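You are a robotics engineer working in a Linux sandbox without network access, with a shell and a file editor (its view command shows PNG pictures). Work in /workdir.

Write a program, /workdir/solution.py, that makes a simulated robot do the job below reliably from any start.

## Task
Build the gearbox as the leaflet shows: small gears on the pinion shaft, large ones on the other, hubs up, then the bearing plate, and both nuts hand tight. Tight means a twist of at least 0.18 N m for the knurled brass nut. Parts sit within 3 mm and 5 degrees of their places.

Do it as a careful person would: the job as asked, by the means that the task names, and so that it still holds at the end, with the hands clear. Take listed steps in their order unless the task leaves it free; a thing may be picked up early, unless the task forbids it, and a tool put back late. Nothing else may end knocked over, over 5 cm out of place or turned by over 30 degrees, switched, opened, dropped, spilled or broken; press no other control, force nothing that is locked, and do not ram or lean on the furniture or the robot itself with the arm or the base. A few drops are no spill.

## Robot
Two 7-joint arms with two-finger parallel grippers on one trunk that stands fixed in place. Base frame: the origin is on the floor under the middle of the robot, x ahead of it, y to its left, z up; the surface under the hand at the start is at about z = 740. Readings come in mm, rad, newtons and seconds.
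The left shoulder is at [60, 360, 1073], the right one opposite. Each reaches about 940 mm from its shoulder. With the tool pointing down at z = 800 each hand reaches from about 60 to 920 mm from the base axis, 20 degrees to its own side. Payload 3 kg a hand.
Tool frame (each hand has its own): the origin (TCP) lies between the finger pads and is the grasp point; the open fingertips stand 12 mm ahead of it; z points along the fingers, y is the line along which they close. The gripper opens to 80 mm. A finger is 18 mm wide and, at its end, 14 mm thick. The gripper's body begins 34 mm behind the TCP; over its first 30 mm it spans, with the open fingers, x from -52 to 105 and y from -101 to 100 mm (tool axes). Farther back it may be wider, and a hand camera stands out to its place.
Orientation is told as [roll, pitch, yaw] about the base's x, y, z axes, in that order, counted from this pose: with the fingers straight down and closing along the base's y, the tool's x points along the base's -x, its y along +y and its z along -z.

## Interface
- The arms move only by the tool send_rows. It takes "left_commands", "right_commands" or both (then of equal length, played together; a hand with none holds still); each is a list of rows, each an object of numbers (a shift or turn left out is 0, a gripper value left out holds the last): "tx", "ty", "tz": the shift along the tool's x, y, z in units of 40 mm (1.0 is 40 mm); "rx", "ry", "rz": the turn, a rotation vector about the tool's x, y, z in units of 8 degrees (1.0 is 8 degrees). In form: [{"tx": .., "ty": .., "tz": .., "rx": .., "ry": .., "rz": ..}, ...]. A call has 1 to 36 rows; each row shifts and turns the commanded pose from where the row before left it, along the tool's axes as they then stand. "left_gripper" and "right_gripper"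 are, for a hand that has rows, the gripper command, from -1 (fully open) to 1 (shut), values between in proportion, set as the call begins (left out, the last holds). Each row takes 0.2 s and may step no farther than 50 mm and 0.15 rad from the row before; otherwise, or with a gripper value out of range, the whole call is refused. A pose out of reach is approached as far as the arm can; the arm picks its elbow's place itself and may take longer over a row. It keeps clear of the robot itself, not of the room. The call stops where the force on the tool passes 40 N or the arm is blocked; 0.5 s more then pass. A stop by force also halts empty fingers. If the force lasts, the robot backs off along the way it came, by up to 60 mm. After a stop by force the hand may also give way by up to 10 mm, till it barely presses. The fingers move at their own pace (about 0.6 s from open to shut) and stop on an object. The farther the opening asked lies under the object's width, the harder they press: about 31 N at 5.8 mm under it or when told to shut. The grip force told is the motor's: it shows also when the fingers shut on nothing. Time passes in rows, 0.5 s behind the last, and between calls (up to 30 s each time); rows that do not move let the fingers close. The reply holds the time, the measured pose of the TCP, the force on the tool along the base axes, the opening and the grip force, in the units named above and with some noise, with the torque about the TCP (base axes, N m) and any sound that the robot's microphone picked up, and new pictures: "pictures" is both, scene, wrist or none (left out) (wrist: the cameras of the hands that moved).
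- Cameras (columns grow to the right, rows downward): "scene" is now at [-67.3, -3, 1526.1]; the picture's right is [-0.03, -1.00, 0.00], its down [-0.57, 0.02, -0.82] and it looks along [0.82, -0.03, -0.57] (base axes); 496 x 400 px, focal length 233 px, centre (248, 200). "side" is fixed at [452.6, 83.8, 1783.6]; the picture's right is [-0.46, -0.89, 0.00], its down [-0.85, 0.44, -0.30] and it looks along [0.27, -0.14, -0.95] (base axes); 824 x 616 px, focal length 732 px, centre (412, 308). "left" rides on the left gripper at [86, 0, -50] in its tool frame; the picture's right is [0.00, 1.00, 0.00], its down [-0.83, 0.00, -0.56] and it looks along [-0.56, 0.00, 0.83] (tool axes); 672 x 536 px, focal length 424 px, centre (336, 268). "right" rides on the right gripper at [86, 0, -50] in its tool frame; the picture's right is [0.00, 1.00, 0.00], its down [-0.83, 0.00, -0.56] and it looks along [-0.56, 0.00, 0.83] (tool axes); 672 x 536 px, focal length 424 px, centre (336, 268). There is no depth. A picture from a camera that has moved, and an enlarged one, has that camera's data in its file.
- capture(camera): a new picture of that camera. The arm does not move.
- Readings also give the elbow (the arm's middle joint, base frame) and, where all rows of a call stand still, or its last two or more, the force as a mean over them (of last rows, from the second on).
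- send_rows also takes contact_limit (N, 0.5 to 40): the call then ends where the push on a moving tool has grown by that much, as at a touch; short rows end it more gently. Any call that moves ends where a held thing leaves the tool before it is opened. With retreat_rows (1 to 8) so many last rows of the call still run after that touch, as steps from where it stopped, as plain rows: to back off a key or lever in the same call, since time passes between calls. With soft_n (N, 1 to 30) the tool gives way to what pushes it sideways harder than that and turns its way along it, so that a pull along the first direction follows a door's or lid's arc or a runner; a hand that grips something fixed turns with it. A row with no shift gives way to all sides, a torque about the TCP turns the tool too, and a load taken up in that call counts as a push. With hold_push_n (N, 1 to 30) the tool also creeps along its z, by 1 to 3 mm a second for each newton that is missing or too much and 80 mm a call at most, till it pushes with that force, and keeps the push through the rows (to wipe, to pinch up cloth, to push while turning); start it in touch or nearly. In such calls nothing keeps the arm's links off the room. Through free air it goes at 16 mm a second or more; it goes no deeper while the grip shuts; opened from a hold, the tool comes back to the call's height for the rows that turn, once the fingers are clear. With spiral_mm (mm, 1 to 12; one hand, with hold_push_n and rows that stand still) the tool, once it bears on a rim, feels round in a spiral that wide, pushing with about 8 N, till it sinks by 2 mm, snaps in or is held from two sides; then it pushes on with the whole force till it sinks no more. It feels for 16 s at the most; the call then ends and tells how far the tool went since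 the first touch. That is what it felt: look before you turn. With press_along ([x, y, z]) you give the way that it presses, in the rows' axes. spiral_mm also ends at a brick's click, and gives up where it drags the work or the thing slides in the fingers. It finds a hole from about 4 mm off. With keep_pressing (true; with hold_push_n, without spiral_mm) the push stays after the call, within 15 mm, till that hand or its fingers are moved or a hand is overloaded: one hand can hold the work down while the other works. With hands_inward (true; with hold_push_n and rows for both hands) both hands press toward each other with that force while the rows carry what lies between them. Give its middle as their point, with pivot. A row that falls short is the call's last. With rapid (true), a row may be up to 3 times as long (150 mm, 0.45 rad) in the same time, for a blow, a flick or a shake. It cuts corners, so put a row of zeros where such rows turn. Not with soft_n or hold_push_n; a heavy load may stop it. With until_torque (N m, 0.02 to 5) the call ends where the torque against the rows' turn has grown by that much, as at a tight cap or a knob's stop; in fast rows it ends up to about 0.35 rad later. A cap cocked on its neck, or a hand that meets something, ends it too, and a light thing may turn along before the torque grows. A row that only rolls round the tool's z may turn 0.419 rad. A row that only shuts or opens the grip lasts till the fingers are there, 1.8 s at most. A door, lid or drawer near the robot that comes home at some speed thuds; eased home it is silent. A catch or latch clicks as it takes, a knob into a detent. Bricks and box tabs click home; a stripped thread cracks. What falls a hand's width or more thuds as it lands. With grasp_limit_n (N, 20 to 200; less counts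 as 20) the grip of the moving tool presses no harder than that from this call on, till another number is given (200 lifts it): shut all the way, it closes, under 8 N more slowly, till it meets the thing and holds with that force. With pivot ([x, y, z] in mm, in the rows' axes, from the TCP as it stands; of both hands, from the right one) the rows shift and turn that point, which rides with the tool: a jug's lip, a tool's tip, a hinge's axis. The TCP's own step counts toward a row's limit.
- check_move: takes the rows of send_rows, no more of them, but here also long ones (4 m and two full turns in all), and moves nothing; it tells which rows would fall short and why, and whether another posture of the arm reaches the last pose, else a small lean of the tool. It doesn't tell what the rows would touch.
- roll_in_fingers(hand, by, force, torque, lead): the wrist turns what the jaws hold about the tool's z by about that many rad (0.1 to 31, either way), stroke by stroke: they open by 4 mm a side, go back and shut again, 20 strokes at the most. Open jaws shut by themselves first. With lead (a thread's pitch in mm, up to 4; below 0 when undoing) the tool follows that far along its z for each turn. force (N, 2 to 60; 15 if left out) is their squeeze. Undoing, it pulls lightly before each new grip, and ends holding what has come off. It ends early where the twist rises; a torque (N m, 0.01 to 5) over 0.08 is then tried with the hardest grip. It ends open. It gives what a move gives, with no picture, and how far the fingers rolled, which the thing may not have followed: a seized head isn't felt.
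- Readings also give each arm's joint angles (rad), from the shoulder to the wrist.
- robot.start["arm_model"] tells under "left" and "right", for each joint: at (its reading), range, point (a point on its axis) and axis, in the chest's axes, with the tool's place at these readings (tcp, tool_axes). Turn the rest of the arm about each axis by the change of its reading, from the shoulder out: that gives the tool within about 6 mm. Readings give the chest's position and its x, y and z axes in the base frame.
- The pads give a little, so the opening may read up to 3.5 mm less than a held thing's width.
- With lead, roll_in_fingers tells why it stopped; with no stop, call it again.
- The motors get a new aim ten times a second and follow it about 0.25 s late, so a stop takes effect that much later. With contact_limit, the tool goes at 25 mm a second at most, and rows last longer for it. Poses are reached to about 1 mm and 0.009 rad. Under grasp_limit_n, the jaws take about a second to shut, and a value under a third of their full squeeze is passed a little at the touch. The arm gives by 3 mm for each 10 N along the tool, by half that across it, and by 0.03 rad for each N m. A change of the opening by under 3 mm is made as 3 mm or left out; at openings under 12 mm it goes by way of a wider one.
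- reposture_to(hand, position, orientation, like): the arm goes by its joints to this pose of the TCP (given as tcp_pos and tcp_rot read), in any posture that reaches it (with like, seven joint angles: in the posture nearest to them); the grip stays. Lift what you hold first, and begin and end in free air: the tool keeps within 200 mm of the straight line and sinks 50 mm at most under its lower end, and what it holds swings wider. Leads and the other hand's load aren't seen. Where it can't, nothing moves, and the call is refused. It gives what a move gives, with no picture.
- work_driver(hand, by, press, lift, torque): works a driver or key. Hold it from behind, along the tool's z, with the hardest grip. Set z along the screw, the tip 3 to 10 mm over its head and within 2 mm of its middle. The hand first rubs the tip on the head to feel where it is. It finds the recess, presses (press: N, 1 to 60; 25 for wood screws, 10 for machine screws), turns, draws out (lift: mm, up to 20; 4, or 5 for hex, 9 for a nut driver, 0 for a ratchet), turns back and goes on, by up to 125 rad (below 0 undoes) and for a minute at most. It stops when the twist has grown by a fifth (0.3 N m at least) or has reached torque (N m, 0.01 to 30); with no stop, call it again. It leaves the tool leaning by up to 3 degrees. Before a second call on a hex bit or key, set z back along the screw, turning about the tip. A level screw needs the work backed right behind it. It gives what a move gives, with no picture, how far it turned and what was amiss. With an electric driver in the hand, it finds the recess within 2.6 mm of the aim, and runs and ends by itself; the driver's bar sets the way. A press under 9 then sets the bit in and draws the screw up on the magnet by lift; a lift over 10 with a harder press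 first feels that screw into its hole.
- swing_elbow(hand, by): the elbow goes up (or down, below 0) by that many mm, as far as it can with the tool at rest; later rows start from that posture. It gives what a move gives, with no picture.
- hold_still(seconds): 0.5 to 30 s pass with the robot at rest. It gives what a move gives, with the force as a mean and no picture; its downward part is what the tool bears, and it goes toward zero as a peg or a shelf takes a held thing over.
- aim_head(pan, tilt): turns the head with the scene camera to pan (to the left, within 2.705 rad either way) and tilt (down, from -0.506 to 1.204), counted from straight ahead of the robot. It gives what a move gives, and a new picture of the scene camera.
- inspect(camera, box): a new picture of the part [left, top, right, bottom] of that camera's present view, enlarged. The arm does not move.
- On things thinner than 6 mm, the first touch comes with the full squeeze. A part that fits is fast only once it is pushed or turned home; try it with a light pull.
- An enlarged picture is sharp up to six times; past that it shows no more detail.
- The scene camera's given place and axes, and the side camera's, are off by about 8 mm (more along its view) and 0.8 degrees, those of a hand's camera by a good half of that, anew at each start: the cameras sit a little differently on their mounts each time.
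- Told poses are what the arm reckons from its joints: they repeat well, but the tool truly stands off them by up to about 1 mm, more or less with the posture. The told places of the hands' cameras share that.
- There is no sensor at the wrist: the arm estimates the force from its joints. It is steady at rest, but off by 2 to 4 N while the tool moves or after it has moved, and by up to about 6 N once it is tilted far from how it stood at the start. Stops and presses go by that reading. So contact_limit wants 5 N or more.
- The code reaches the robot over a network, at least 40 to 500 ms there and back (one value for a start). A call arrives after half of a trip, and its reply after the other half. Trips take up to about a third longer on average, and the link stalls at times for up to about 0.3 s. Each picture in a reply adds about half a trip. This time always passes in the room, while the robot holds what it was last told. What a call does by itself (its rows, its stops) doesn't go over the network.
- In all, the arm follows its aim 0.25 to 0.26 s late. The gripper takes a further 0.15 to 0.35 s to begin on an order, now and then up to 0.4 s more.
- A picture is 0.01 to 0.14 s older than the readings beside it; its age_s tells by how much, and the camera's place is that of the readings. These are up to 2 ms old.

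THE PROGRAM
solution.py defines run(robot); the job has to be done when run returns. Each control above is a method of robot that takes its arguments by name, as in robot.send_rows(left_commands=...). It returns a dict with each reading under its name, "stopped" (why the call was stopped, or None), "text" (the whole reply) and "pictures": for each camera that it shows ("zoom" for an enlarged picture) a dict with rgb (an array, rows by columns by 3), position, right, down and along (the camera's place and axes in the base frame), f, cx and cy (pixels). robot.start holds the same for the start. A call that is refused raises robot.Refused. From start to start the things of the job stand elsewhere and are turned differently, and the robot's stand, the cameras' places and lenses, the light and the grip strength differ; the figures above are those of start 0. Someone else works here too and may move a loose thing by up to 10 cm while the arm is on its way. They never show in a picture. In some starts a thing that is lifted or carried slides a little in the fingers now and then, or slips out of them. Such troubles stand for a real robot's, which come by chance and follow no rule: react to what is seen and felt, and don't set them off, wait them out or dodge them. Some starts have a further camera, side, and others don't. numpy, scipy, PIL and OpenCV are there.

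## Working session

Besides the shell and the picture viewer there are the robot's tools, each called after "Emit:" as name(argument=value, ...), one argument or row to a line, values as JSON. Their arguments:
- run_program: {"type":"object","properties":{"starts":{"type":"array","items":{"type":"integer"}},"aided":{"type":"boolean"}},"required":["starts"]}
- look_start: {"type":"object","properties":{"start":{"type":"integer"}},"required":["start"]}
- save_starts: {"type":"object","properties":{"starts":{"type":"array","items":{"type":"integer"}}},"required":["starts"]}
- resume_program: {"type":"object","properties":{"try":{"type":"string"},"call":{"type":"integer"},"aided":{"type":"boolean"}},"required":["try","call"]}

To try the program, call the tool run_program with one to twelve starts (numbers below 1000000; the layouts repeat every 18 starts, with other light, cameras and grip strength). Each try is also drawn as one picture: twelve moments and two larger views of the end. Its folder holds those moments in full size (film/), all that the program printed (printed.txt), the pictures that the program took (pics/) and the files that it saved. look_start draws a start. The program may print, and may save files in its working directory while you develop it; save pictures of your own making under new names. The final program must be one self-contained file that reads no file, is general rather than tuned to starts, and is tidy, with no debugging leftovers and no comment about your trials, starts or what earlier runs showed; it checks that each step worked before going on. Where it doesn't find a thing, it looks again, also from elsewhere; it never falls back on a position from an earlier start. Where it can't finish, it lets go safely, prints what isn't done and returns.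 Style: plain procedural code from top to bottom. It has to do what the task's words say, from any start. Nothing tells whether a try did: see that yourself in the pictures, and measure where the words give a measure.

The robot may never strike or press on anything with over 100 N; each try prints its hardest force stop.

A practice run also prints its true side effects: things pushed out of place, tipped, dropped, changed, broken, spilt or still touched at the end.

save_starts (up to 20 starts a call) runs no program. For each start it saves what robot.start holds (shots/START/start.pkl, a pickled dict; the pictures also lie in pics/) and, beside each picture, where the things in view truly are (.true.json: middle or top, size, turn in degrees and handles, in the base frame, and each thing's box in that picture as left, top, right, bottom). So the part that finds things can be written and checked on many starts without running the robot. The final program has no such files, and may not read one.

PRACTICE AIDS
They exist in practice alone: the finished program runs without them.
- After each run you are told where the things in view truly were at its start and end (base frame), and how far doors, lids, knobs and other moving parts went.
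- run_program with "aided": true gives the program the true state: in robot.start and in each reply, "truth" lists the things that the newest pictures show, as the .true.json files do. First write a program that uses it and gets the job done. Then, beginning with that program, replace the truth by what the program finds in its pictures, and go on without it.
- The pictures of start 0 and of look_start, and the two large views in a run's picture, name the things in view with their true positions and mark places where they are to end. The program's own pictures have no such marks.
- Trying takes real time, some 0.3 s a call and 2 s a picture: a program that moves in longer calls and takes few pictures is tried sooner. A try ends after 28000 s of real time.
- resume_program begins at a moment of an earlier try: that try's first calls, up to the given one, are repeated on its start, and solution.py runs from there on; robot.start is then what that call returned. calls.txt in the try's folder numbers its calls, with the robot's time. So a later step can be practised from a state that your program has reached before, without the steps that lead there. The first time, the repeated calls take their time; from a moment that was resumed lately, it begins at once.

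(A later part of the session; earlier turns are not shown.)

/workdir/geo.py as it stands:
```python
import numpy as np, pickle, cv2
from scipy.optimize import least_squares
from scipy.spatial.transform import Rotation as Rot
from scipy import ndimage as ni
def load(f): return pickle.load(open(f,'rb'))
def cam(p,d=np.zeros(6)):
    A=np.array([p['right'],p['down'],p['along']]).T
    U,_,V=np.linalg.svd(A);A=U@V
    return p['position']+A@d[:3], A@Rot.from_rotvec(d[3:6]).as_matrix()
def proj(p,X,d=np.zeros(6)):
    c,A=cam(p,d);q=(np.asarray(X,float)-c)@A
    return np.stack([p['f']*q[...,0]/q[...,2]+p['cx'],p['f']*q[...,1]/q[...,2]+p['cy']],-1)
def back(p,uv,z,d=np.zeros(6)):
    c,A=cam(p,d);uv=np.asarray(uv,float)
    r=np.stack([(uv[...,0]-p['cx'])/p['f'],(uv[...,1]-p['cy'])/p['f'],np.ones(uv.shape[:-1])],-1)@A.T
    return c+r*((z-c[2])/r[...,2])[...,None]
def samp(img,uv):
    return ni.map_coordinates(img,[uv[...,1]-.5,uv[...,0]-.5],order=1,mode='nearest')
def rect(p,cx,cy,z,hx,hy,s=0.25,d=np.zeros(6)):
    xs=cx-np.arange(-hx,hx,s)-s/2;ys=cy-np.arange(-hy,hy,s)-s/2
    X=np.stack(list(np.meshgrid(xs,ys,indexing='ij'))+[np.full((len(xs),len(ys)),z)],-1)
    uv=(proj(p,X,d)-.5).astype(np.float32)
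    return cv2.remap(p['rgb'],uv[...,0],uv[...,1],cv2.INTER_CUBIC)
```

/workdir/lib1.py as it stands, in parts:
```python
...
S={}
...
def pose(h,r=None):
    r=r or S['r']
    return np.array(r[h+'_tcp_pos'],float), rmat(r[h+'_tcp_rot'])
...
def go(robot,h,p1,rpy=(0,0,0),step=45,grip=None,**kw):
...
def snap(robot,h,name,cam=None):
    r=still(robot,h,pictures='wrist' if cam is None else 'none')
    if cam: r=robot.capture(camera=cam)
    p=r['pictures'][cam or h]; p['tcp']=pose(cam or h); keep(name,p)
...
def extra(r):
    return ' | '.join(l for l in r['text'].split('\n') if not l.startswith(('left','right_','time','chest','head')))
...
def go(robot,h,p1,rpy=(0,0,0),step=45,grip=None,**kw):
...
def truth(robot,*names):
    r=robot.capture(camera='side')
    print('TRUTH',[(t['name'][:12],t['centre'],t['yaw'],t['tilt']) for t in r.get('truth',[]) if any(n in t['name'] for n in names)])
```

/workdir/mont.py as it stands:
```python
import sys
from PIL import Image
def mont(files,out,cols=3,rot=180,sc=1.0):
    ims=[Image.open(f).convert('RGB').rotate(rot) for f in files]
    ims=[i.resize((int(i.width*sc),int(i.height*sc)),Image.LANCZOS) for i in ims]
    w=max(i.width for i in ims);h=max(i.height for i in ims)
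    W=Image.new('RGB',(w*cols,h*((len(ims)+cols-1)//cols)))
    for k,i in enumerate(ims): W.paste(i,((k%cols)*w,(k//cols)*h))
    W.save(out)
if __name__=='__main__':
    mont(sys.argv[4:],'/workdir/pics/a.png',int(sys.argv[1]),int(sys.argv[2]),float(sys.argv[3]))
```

```bash
cd /workdir; grep -i "stopp" runs/008_start0/printed.txt | cut -c1-190; grep -A12 "^go r \[628" runs/008_start0/printed.txt | head -12| cut -c1-150; python3 mont.py 3 180 0.9 runs/008_start0/{pl1,pl2,pl4,n1,n2,n3}.png
```

```text
go l [565.   60.  758.5] [ 0.    0.   -1.57] -> [565.3, 60.2, 763.1] [0.0, -0.004, -1.569] [0.1, -1.0, -0.7] 25.5 stopped in row 3 (left hand): the force on the tool changed  t 210.7
go l [565.   60.  758.5] [ 0.    0.   -1.57] -> [565.5, 59.5, 763.4] [0.0, 0.002, -1.571] [0.3, -0.9, 0.4] 25.2 stopped in row 4 (left hand): the force on the tool changed  t 276.7
go r [628.6 -39.3 755. ] [0.   0.   1.66] -> [630.0, -39.7, 757.6] [-0.004, -0.002, 1.653] [0.1, -0.8, 0.4] 49.8 stopped in row 3 (right hand): the force on the tool passed  t 336.7
go r [759.8 -70.2 872. ] [0.   0.   1.57] -> [760.4, -70.1, 882.3] [0.002, -0.002, 1.572] [-0.9, -0.5, -0.1] 21.1 stopped in row 14 (right hand): the force on the tool change t 348.8
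go r [ 759.8 -148.2  890. ] [0.   0.   1.57] -> [760.0, -147.5, 897.4] [-0.002, 0.002, 1.574] [-0.1, 0.3, 2.4] 24.6 stopped in row 9 (right hand): the force on the tool changed t 375.8
go r [628.6 -39.3 900. ] [0.   0.   1.66] -> [629.3, -39.3, 899.7] [0.005, -0.002, 1.656] [0.4, -1.0, -0.1] 49.8  t 332.6
go r [628.6 -39.3 790. ] [0.   0.   1.66] -> [629.4, -39.0, 790.2] [0.0, -0.002, 1.653] [0.1, 0.4, 1.0] 49.8  t 333.9
  still [629.2, -39.2, 789.8] [0.0, -0.002, 1.653] [0.8, -0.5, 0.9] 49.8 0.1 334.9
go r [628.6 -39.3 755. ] [0.   0.   1.66] -> [630.0, -39.7, 757.6] [-0.004, -0.002, 1.653] [0.1, -0.8, 0.4] 49.8 stopped in row 3 (right hand): the fo
  grip 0 [630.1, -39.7, 757.8] [-0.5, -0.7, 0.5] 21.1 30.9 338.6 None
  still [630.1, -39.7, 757.8] [-0.006, -0.002, 1.653] [-0.5, -0.6, 0.5] 21.1 30.8 339.7
go r [628.6 -39.3 940. ] [0.   0.   1.66] -> [628.7, -40.0, 939.1] [0.005, -0.003, 1.652] [0.6, -0.4, -0.8] 21.1  t 341.6
go r [759.8 -70.2 940. ] [0.   0.   1.57] -> [760.1, -69.8, 940.0] [0.004, -0.003, 1.572] [0.2, 1.1, -0.4] 21.1  t 342.8
go r [759.8 -70.2 915. ] [0.   0.   1.57] -> [760.5, -70.4, 914.9] [0.002, -0.002, 1.572] [1.3, -0.1, -2.4] 21.1  t 344.1
  still [760.4, -70.3, 915.1] [0.002, -0.002, 1.572] [1.1, -0.2, -2.5] 21.1 31.0 345.1
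go r [759.8 -70.2 872. ] [0.   0.   1.57] -> [760.4, -70.1, 882.3] [0.002, -0.002, 1.572] [-0.9, -0.5, -0.1] 21.1 stopped in row 14 (right hand): the 
  still [760.4, -70.2, 882.3] [0.002, -0.002, 1.572] [-1.0, -1.3, 0.4] 21.1 30.6 349.9
```

View /workdir/pics/a.png

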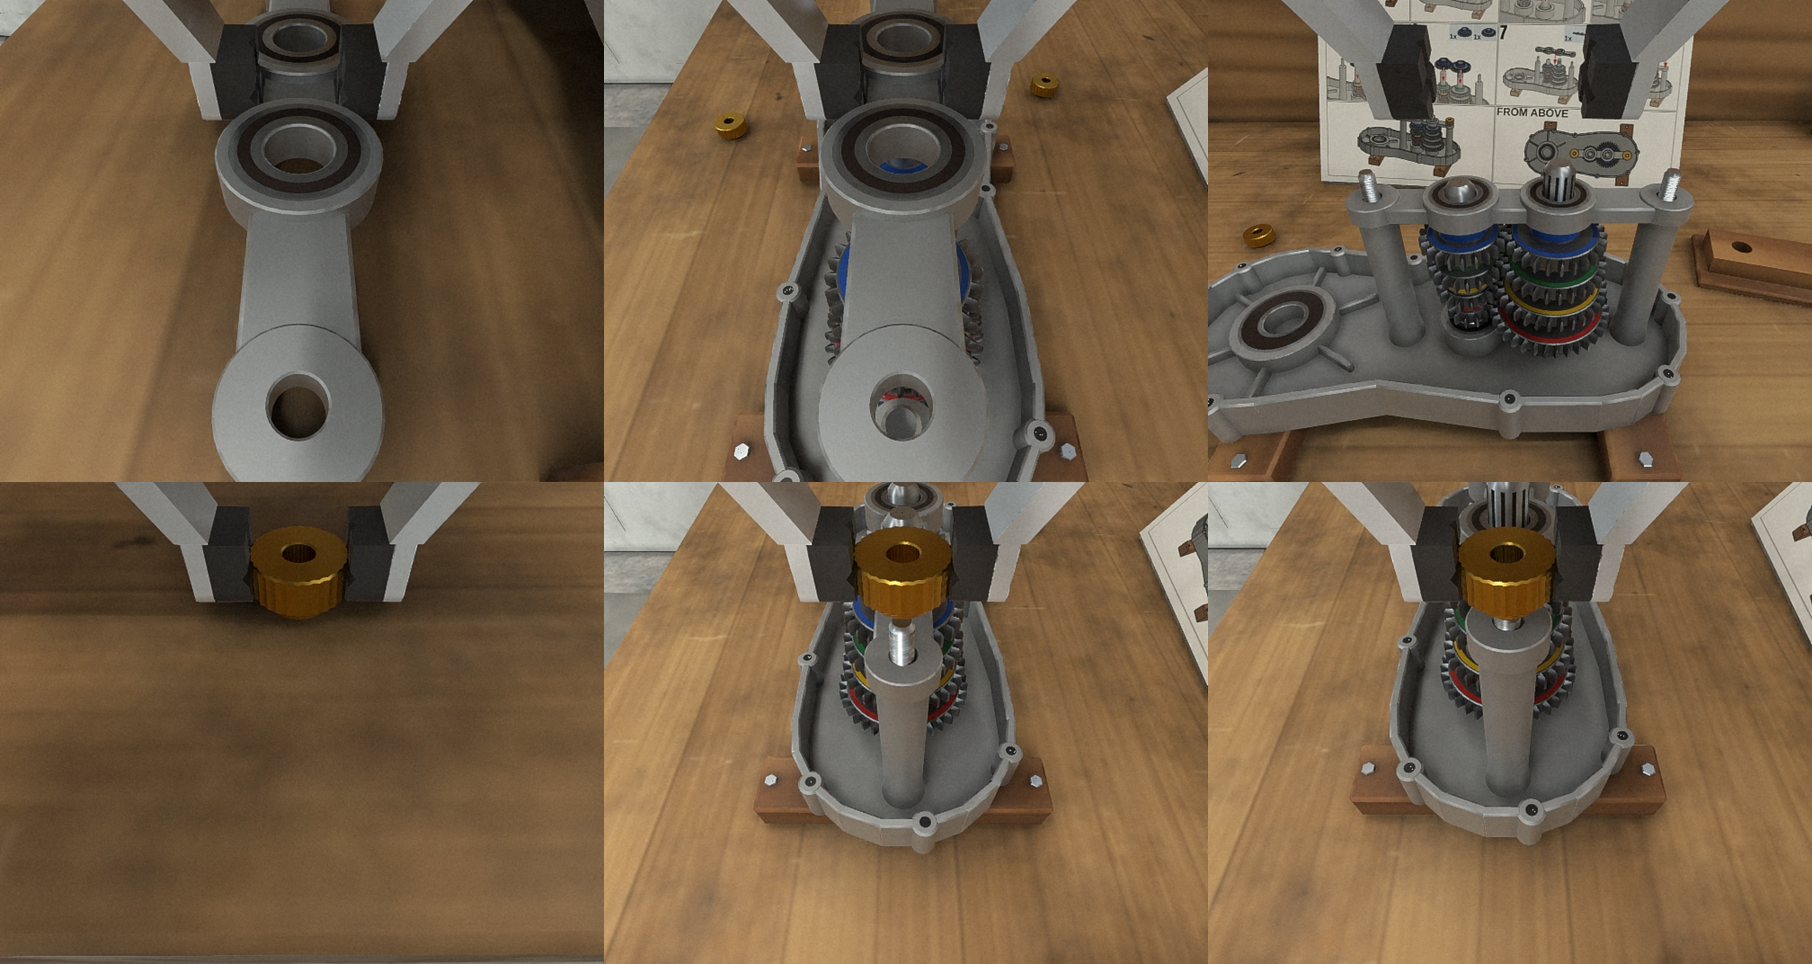

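```bash
cd /workdir; tail -3 runs/008_start0/calls.txt; cat lib1.py > solution.py; cat >> solution.py <<'E'
def run(robot):
    S['r']=robot.start;h='right'
    for i in range(3):
        r=robot.roll_in_fingers(hand=h,by=31,force=15,torque=0.3,lead=1.25);S['r']=r
        print(r[h+'_tcp_pos'],r[h+'_tcp_rot'],r[h+'_gripper_width'],r[h+'_ft_force'],r[h+'_ft_torque'],r['time_s'],extra(r));print([k for k in r if not k.startswith(('left','right_'))]);truth(robot,'nut')
    snap(robot,h,'n4')
E
```

```text
235 375.8 s send_rows
236 376.8 s send_rows
237 377.2 s capture
```

Emit:
resume_program(
  try="runs/008_start0",
  call=236,
  aided=true,
)

```text
start 0: the program ran to its end; ended at 542 s after 7 calls; force stops 1, the hardest at 40 N; side effects: none; picture: runs/009_start0/film.png
truly, at the start (base frame, mm): pinion shaft middle [855.0, -272.0, 804.0], turned -106.0 degrees; splined shaft middle [836.0, -339.0, 809.0], turned -106.0 degrees; large red marked gear middle [610.0, -265.0, 749.0], turned -63.0 degrees; large yellow marked gear middle [729.0, 220.0, 749.0], turned -114.0 degrees; small yellow marked gear middle [588.0, -374.0, 749.0], turned 106.0 degrees; large green marked gear middle [729.0, -214.0, 749.0], turned -147.0 degrees; small green marked gear middle [599.0, 206.0, 749.0], turned 134.0 degrees; large blue marked gear middle [717.0, -313.0, 749.0], turned -157.0 degrees; small blue marked gear middle [602.0, 299.0, 749.0], turned 171.0 degrees; bearing plate middle [629.0, -44.0, 746.0], turned -85.0 degrees; knurled brass nut middle [606.0, 116.0, 747.0], turned -13.0 degrees; knurled brass nut middle [895.0, 175.0, 747.0], turned -5.0 degrees
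truly, at the end (base frame, mm): pinion shaft middle [760.0, -46.0, 827.0], turned -105.0 degrees; splined shaft middle [760.0, -94.0, 832.0], turned -103.0 degrees; large red marked gear middle [760.0, -94.0, 800.0], turned -157.0 degrees; large yellow marked gear middle [760.0, -94.0, 818.0], turned -23.0 degrees; small yellow marked gear middle [760.0, -46.0, 818.0], turned 21.0 degrees; large green marked gear middle [760.0, -94.0, 836.0], turned -139.0 degrees; small green marked gear middle [760.0, -46.0, 836.0], turned -137.0 degrees; large blue marked gear middle [760.0, -94.0, 854.0], turned -67.0 degrees; small blue marked gear middle [760.0, -46.0, 854.0], turned -94.0 degrees; bearing plate middle [760.0, -75.0, 870.0], turned -90.0 degrees; knurled brass nut middle [760.0, -148.0, 881.0], turned 55.0 degrees; knurled brass nut middle [895.0, 175.0, 747.0], turned -5.0 degrees; shaft block middle [845.0, -306.0, 752.0], turned -106.0 degrees; leaflet middle [1084.0, -59.0, 873.0], turned -96.0 degrees
[760.0, -147.9, 893.4] [-0.005, 0.011, -1.759] 38.9 [0.2, 2.0, 0.8] [-0.24, -0.14, 0.03] 440.6 stops so far: 1, the hardest at 40 N | fingers rolled: 19.024 | strokes: 7
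['stopped', 'text', 'time_s', 'chest position', 'chest axes', 'head pan, tilt', 'stops so far', 'fingers rolled', 'strokes', 'truth', 'pictures']
TRUTH [('knurled bras', [760.0, -148.0, 885.0], 65.0, 0), ('knurled bras', [895.0, 175.0, 747.0], -5.0, 0)]
[759.9, -147.9, 890.1] [0.002, 0.016, -1.593] 38.9 [1.3, 0.8, -0.3] [-0.05, 0.01, 0.0] 503.1 stops so far: 1, the hardest at 40 N | fingers rolled: 15.533 | strokes: 6
['stopped', 'text', 'time_s', 'chest position', 'chest axes', 'head pan, tilt', 'stops so far', 'fingers rolled', 'strokes', 'truth', 'pictures']
TRUTH [('knurled bras', [760.0, -148.0, 882.0], -106.0, 0), ('knurled bras', [895.0, 175.0, 747.0], -5.0, 0)]
[759.7, -147.9, 889.5] [0.009, 0.007, -0.421] 38.7 [0.2, -1.5, 1.7] [0.22, -0.18, -0.06] 541.1 stops so far: 1, the hardest at 40 N | fingers rolled: 5.044 | strokes: 4 | stopped: the twist at the wrist rose to the torque asked for
['stopped', 'text', 'time_s', 'chest position', 'chest axes', 'head pan, tilt', 'stops so far', 'fingers rolled', 'strokes', 'truth', 'pictures']
TRUTH [('knurled bras', [760.0, -148.0, 881.0], 55.0, 0), ('knurled bras', [895.0, 175.0, 747.0], -5.0, 0)]
  still [759.7, -147.9, 889.4] [0.009, 0.007, -0.421] [0.2, -1.5, 1.7] 38.7 0.0 542.3
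```

```bash
cd /workdir; tail -7 runs/009_start0/calls.txt; cat lib1.py > solution.py; cat >> solution.py <<'E'
def run(robot):
    S['r']=robot.start;h='right'
    for tq in (0.06,0.12,0.18,0.25,0.32,0.32,0.4,0.5,0.7):
        r=robot.roll_in_fingers(hand=h,by=12,force=15,torque=tq,lead=1.25);S['r']=r
        print(tq,r[h+'_tcp_pos'],r[h+'_tcp_rot'],r[h+'_gripper_width'],r[h+'_ft_torque'],r['time_s'],extra(r)[38:]);truth(robot,'nut')
E
```

```text
237 440.6 s roll_in_fingers
238 440.7 s capture
239 503.1 s roll_in_fingers
240 503.3 s capture
241 541.1 s roll_in_fingers
242 541.2 s capture
243 542.3 s send_rows
```

Emit:
resume_program(
  try="runs/009_start0",
  call=240,
  aided=true,
)

```text
start 0: the program ran to its end; ended at 864 s after 18 calls; force stops 0; side effects: none; picture: runs/010_start0/film.png
truly, at the start (base frame, mm): pinion shaft middle [855.0, -272.0, 804.0], turned -106.0 degrees; splined shaft middle [836.0, -339.0, 809.0], turned -106.0 degrees; large red marked gear middle [610.0, -265.0, 749.0], turned -63.0 degrees; large yellow marked gear middle [729.0, 220.0, 749.0], turned -114.0 degrees; small yellow marked gear middle [588.0, -374.0, 749.0], turned 106.0 degrees; large green marked gear middle [729.0, -214.0, 749.0], turned -147.0 degrees; small green marked gear middle [599.0, 206.0, 749.0], turned 134.0 degrees; large blue marked gear middle [717.0, -313.0, 749.0], turned -157.0 degrees; small blue marked gear middle [602.0, 299.0, 749.0], turned 171.0 degrees; bearing plate middle [629.0, -44.0, 746.0], turned -85.0 degrees; knurled brass nut middle [606.0, 116.0, 747.0], turned -13.0 degrees; knurled brass nut middle [895.0, 175.0, 747.0], turned -5.0 degrees
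truly, at the end (base frame, mm): pinion shaft middle [760.0, -46.0, 827.0], turned -105.0 degrees; splined shaft middle [760.0, -94.0, 832.0], turned -103.0 degrees; large red marked gear middle [760.0, -94.0, 800.0], turned -157.0 degrees; large yellow marked gear middle [760.0, -94.0, 818.0], turned -23.0 degrees; small yellow marked gear middle [760.0, -46.0, 818.0], turned 21.0 degrees; large green marked gear middle [760.0, -94.0, 836.0], turned -139.0 degrees; small green marked gear middle [760.0, -46.0, 836.0], turned -137.0 degrees; large blue marked gear middle [760.0, -94.0, 854.0], turned -67.0 degrees; small blue marked gear middle [760.0, -46.0, 854.0], turned -94.0 degrees; bearing plate middle [760.0, -75.0, 870.0], turned -90.0 degrees; knurled brass nut middle [760.0, -148.0, 881.0], turned 52.0 degrees; knurled brass nut middle [895.0, 175.0, 747.0], turned -5.0 degrees; shaft block middle [845.0, -306.0, 752.0], turned -106.0 degrees; leaflet middle [1084.0, -59.0, 873.0], turned -96.0 degrees
0.06 [759.9, -147.9, 889.5] [0.004, 0.019, -1.52] 38.9 [0.09, -0.11, -0.04] 538.7  fingers rolled: 2.897 | strokes: 5 | stopped: the twist at the wrist rose to the torque asked for
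TRUTH [('knurled bras', [760.0, -148.0, 881.0], 77.0, 0), ('knurled bras', [895.0, 175.0, 747.0], -5.0, 0)]
0.12 [760.0, -148.1, 889.8] [0.0, -0.019, 1.501] 38.9 [-0.13, -0.06, -0.03] 560.1  fingers rolled: 0.035 | strokes: 2 | stopped: the twist at the wrist rose to the torque asked for
TRUTH [('knurled bras', [760.0, -148.0, 881.0], 71.0, 0), ('knurled bras', [895.0, 175.0, 747.0], -5.0, 0)]
0.18 [759.9, -148.2, 889.7] [0.0, -0.019, 1.337] 38.9 [0.06, -0.22, 0.01] 572.6  fingers rolled: 0.035 | strokes: 2 | stopped: the twist at the wrist rose to the torque asked for
TRUTH [('knurled bras', [760.0, -148.0, 881.0], 62.0, 0), ('knurled bras', [895.0, 175.0, 747.0], -5.0, 0)]
0.25 [760.2, -148.2, 889.7] [-0.017, 0.005, 2.738] 38.7 [0.11, -0.05, -0.03] 632.6  fingers rolled: 5.76 | strokes: 8 | stopped: the twist at the wrist rose to the torque asked for
TRUTH [('knurled bras', [760.0, -148.0, 881.0], 55.0, 0), ('knurled bras', [895.0, 175.0, 747.0], -5.0, 0)]
0.32 [759.7, -148.1, 888.7] [-0.004, -0.019, 0.689] 38.5 [0.06, -0.12, 0.02] 662.1  fingers rolled: 5.201 | strokes: 4 | stopped: the twist at the wrist rose to the torque asked for
TRUTH [('knurled bras', [760.0, -148.0, 881.0], 55.0, 0), ('knurled bras', [895.0, 175.0, 747.0], -5.0, 0)]
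0.32 [759.7, -147.6, 888.2] [-0.021, -0.016, 1.264] 39.0 [0.05, -0.07, 0.01] 716.8  fingers rolled: 12.008 | strokes: 6
TRUTH [('knurled bras', [760.0, -148.0, 881.0], 53.0, 0), ('knurled bras', [895.0, 175.0, 747.0], -5.0, 0)]
0.4 [759.7, -148.6, 888.3] [0.023, -0.004, -1.321] 39.1 [0.02, -0.08, 0.05] 762.0  fingers rolled: 12.008 | strokes: 5
TRUTH [('knurled bras', [760.0, -148.0, 881.0], 53.0, 0), ('knurled bras', [895.0, 175.0, 747.0], -5.0, 0)]
0.5 [759.8, -148.0, 888.5] [0.014, -0.018, -0.759] 39.3 [0.07, -0.17, 0.0] 813.5  fingers rolled: 12.008 | strokes: 5
TRUTH [('knurled bras', [760.0, -148.0, 881.0], 52.0, 0), ('knurled bras', [895.0, 175.0, 747.0], -5.0, 0)]
0.7 [760.2, -148.0, 888.5] [-0.002, -0.017, -0.192] 39.4 [-0.08, -0.11, 0.09] 863.5  fingers rolled: 12.008 | strokes: 5
TRUTH [('knurled bras', [760.0, -148.0, 881.0], 52.0, 0), ('knurled bras', [895.0, 175.0, 747.0], -5.0, 0)]
```

```bash
cd /workdir; cut -c1-200 runs/010_start0/printed.txt | sed "s/, ('knurled bras', \[895.*//"
```

```text
0.06 [759.9, -147.9, 889.5] [0.004, 0.019, -1.52] 38.9 [0.09, -0.11, -0.04] 538.7  fingers rolled: 2.897 | strokes: 5 | stopped: the twist at the wrist rose to the torque asked for
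TRUTH [('knurled bras', [760.0, -148.0, 881.0], 77.0, 0)
0.12 [760.0, -148.1, 889.8] [0.0, -0.019, 1.501] 38.9 [-0.13, -0.06, -0.03] 560.1  fingers rolled: 0.035 | strokes: 2 | stopped: the twist at the wrist rose to the torque asked for
TRUTH [('knurled bras', [760.0, -148.0, 881.0], 71.0, 0)
0.18 [759.9, -148.2, 889.7] [0.0, -0.019, 1.337] 38.9 [0.06, -0.22, 0.01] 572.6  fingers rolled: 0.035 | strokes: 2 | stopped: the twist at the wrist rose to the torque asked for
TRUTH [('knurled bras', [760.0, -148.0, 881.0], 62.0, 0)
0.25 [760.2, -148.2, 889.7] [-0.017, 0.005, 2.738] 38.7 [0.11, -0.05, -0.03] 632.6  fingers rolled: 5.76 | strokes: 8 | stopped: the twist at the wrist rose to the torque asked for
TRUTH [('knurled bras', [760.0, -148.0, 881.0], 55.0, 0)
0.32 [759.7, -148.1, 888.7] [-0.004, -0.019, 0.689] 38.5 [0.06, -0.12, 0.02] 662.1  fingers rolled: 5.201 | strokes: 4 | stopped: the twist at the wrist rose to the torque asked for
TRUTH [('knurled bras', [760.0, -148.0, 881.0], 55.0, 0)
0.32 [759.7, -147.6, 888.2] [-0.021, -0.016, 1.264] 39.0 [0.05, -0.07, 0.01] 716.8  fingers rolled: 12.008 | strokes: 6
TRUTH [('knurled bras', [760.0, -148.0, 881.0], 53.0, 0)
0.4 [759.7, -148.6, 888.3] [0.023, -0.004, -1.321] 39.1 [0.02, -0.08, 0.05] 762.0  fingers rolled: 12.008 | strokes: 5
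TRUTH [('knurled bras', [760.0, -148.0, 881.0], 53.0, 0)
0.5 [759.8, -148.0, 888.5] [0.014, -0.018, -0.759] 39.3 [0.07, -0.17, 0.0] 813.5  fingers rolled: 12.008 | strokes: 5
TRUTH [('knurled bras', [760.0, -148.0, 881.0], 52.0, 0)
0.7 [760.2, -148.0, 888.5] [-0.002, -0.017, -0.192] 39.4 [-0.08, -0.11, 0.09] 863.5  fingers rolled: 12.008 | strokes: 5
TRUTH [('knurled bras', [760.0, -148.0, 881.0], 52.0, 0)
```

```bash
cd /workdir; python3 - <<'E'
from geo import *
from PIL import Image
d=np.load('d0.npy')
def grid(im,x0,y0,s,step,lab=lambda a,b:(a,b)):
    return im
def plane(p,o,u,v,ur,vr,s,d=np.zeros(6),step=20):
    us=np.arange(ur[0],ur[1],s)+s/2;vs=np.arange(vr[0],vr[1],s)+s/2
    X=np.array(o)+vs[:,None,None]*np.array(v)+us[None,:,None]*np.array(u)
    uv=(proj(p,X,d)-.5).astype(np.float32);im=cv2.remap(p['rgb'],uv[...,0],uv[...,1],cv2.INTER_CUBIC).copy()
    ov=im.copy()
    for a in range(-400,400,step):
        if ur[0]<a<ur[1]: cv2.line(ov,(int((a-ur[0])/s),0),(int((a-ur[0])/s),2000),(255,0,255),1)
        if vr[0]<a<vr[1]: cv2.line(ov,(0,int((a-vr[0])/s)),(3000,int((a-vr[0])/s)),(255,0,255),1)
    im=cv2.addWeighted(im,.7,ov,.3,0)
    for a in range(-400,400,step):
        if ur[0]<a<ur[1]: cv2.putText(im,str(a),(int((a-ur[0])/s)-8,10),0,.35,(0,255,255))
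        if vr[0]<a<vr[1]: cv2.putText(im,str(a),(0,int((a-vr[0])/s)+3),0,.35,(0,255,255))
    return im
a=plane(load('runs/005_start0/hand0.pkl'),[560,-130,910],[-1,0,0],[0,0,-1],(-120,120),(-190,30),.4)
b=plane(load('runs/005_start0/hand1.pkl'),[560,-100,910],[-1,0,0],[0,0,-1],(-120,120),(-190,30),.4)
c=plane(load('runs/004_start0/p1.pkl'),[629,-39,752],[0,1,0],[1,0,0],(-90,90),(-55,55),.2,d,10)
p=load('runs/004_start0/h0.pkl');e=plane(p,[760,-94,790],[0,1,0],[1,0,0],(-110,250),(-130,100),.4,d)
e2=plane(load('shots/0/start.pkl')['pictures']['right'],[760,-94,790],[0,1,0],[1,0,0],(-110,250),(-130,100),.4,d)
W=Image.new('RGB',(2100,1130))
W.paste(Image.fromarray(a),(0,0));W.paste(Image.fromarray(b),(600,0));W.paste(Image.fromarray(c),(1200,0));W.paste(Image.fromarray(e),(0,555));W.paste(Image.fromarray(e2),(900,555))
W.save('pics/a.png')
E
```

```text
(no output)
```

View /workdir/pics/a.png

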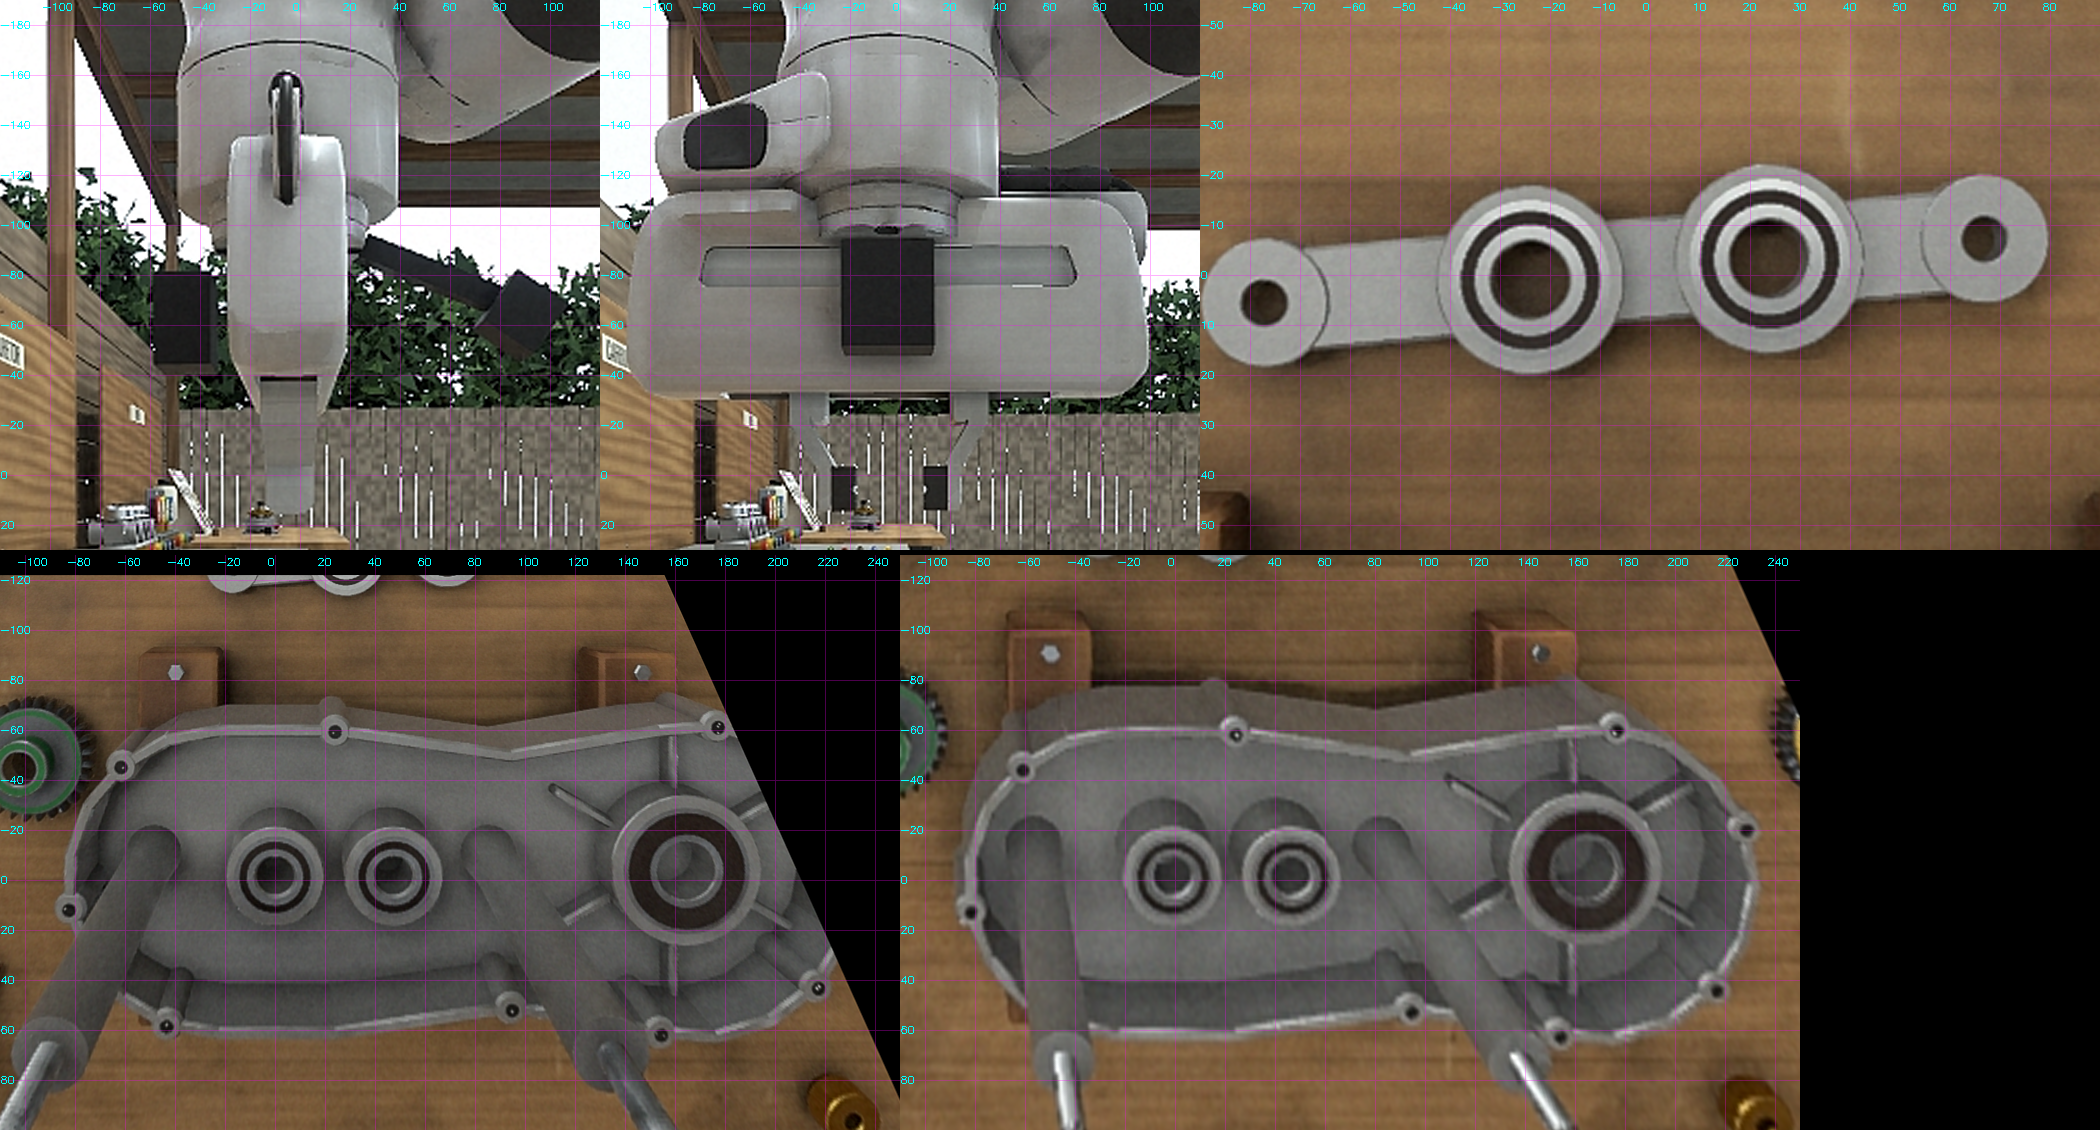

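```bash
cd /workdir; cat lib1.py > solution.py; cat >> solution.py <<'E'
def shot(robot,h,name,p,rpy,grip=None):
    go(robot,h,p,rpy,grip=grip)
    r=robot.send_rows(**{h+'_commands':[{}]},pictures='wrist');S['r']=r
    q=r['pictures'][h];q['tcp']=pose(h);q['truth']=r.get('truth');q['hand']=h;q['w']=r[h+'_gripper_width']
    pickle.dump(q,open(name+'.pkl','wb'))
    return {t['name']:t for t in r['truth']}
def run(robot):
    S['r']=robot.start
    T={t['name']:t for t in robot.start['truth']}
    go(robot,'right',[520,-380,1050])
    for h,s in (('left',1),('right',-1)):
        x,y=(730,-40) if h=='left' else (745,-70)
        T.update(shot(robot,h,h+'_ov0',[590,s*290,1040],(0,0.1,0),80))
        T.update(shot(robot,h,h+'_ov1',[590,s*20,1040],(0,0.1,0)))
        shot(robot,h,h+'_c0',[x-50,y,1030],(0,0,0))
        shot(robot,h,h+'_c1',[x-40,y,925],(0,-0.4,0))
        shot(robot,h,h+'_c2',[x,y,925],(0,0,-1.2))
        shot(robot,h,h+'_c3',[x,y,925],(0,0,0))
        shot(robot,h,h+'_c4',[x,y,925],(0,0,1.2))
        go(robot,h,[650,s*150,950])
        names=['large yellow marked gear','small green marked gear','small blue marked gear','knurled brass nut'] if h=='left' else ['large red marked gear','small yellow marked gear','large blue marked gear','bearing plate']
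        for n in names:
            c=T[n]['centre'];k=n.replace(' marked gear','').replace(' ','_');yaw=0
            if c[0]>770: c=[770,c[1],0]
            if 'plate' in n: yaw=np.radians(T[n]['yaw']+180)
            go(robot,h,[c[0],c[1],930],(0,0,yaw),grip=44)
            T.update(shot(robot,h,f'{h}_{k}_hi',[c[0],c[1],830 if (abs(c[1]+60)>215 or c[0]<640) else 900],(0,0,yaw)))
            c=T[n]['centre']
            if c[0]<770 and (abs(c[1]+60)>215 or c[0]<640):
                shot(robot,h,f'{h}_{k}_lo',[c[0],c[1],765],(0,0,yaw))
                go(robot,h,[c[0],c[1],930],(0,0,yaw))
        if h=='right':
            c=np.array(T['pinion shaft']['centre'])/2+np.array(T['splined shaft']['centre'])/2
            shot(robot,h,'rack0',[c[0]-60,c[1],940],(0,-0.3,0))
            for n in ('pinion shaft','splined shaft'):
                c=T[n]['centre'];shot(robot,h,'rack_'+n[:3],[c[0]-10,c[1],905],(0,-0.35,0),44)
            go(robot,h,[700,-300,950])
        go(robot,h,[520,s*380,1000])
E
```

```text
(no output)
```

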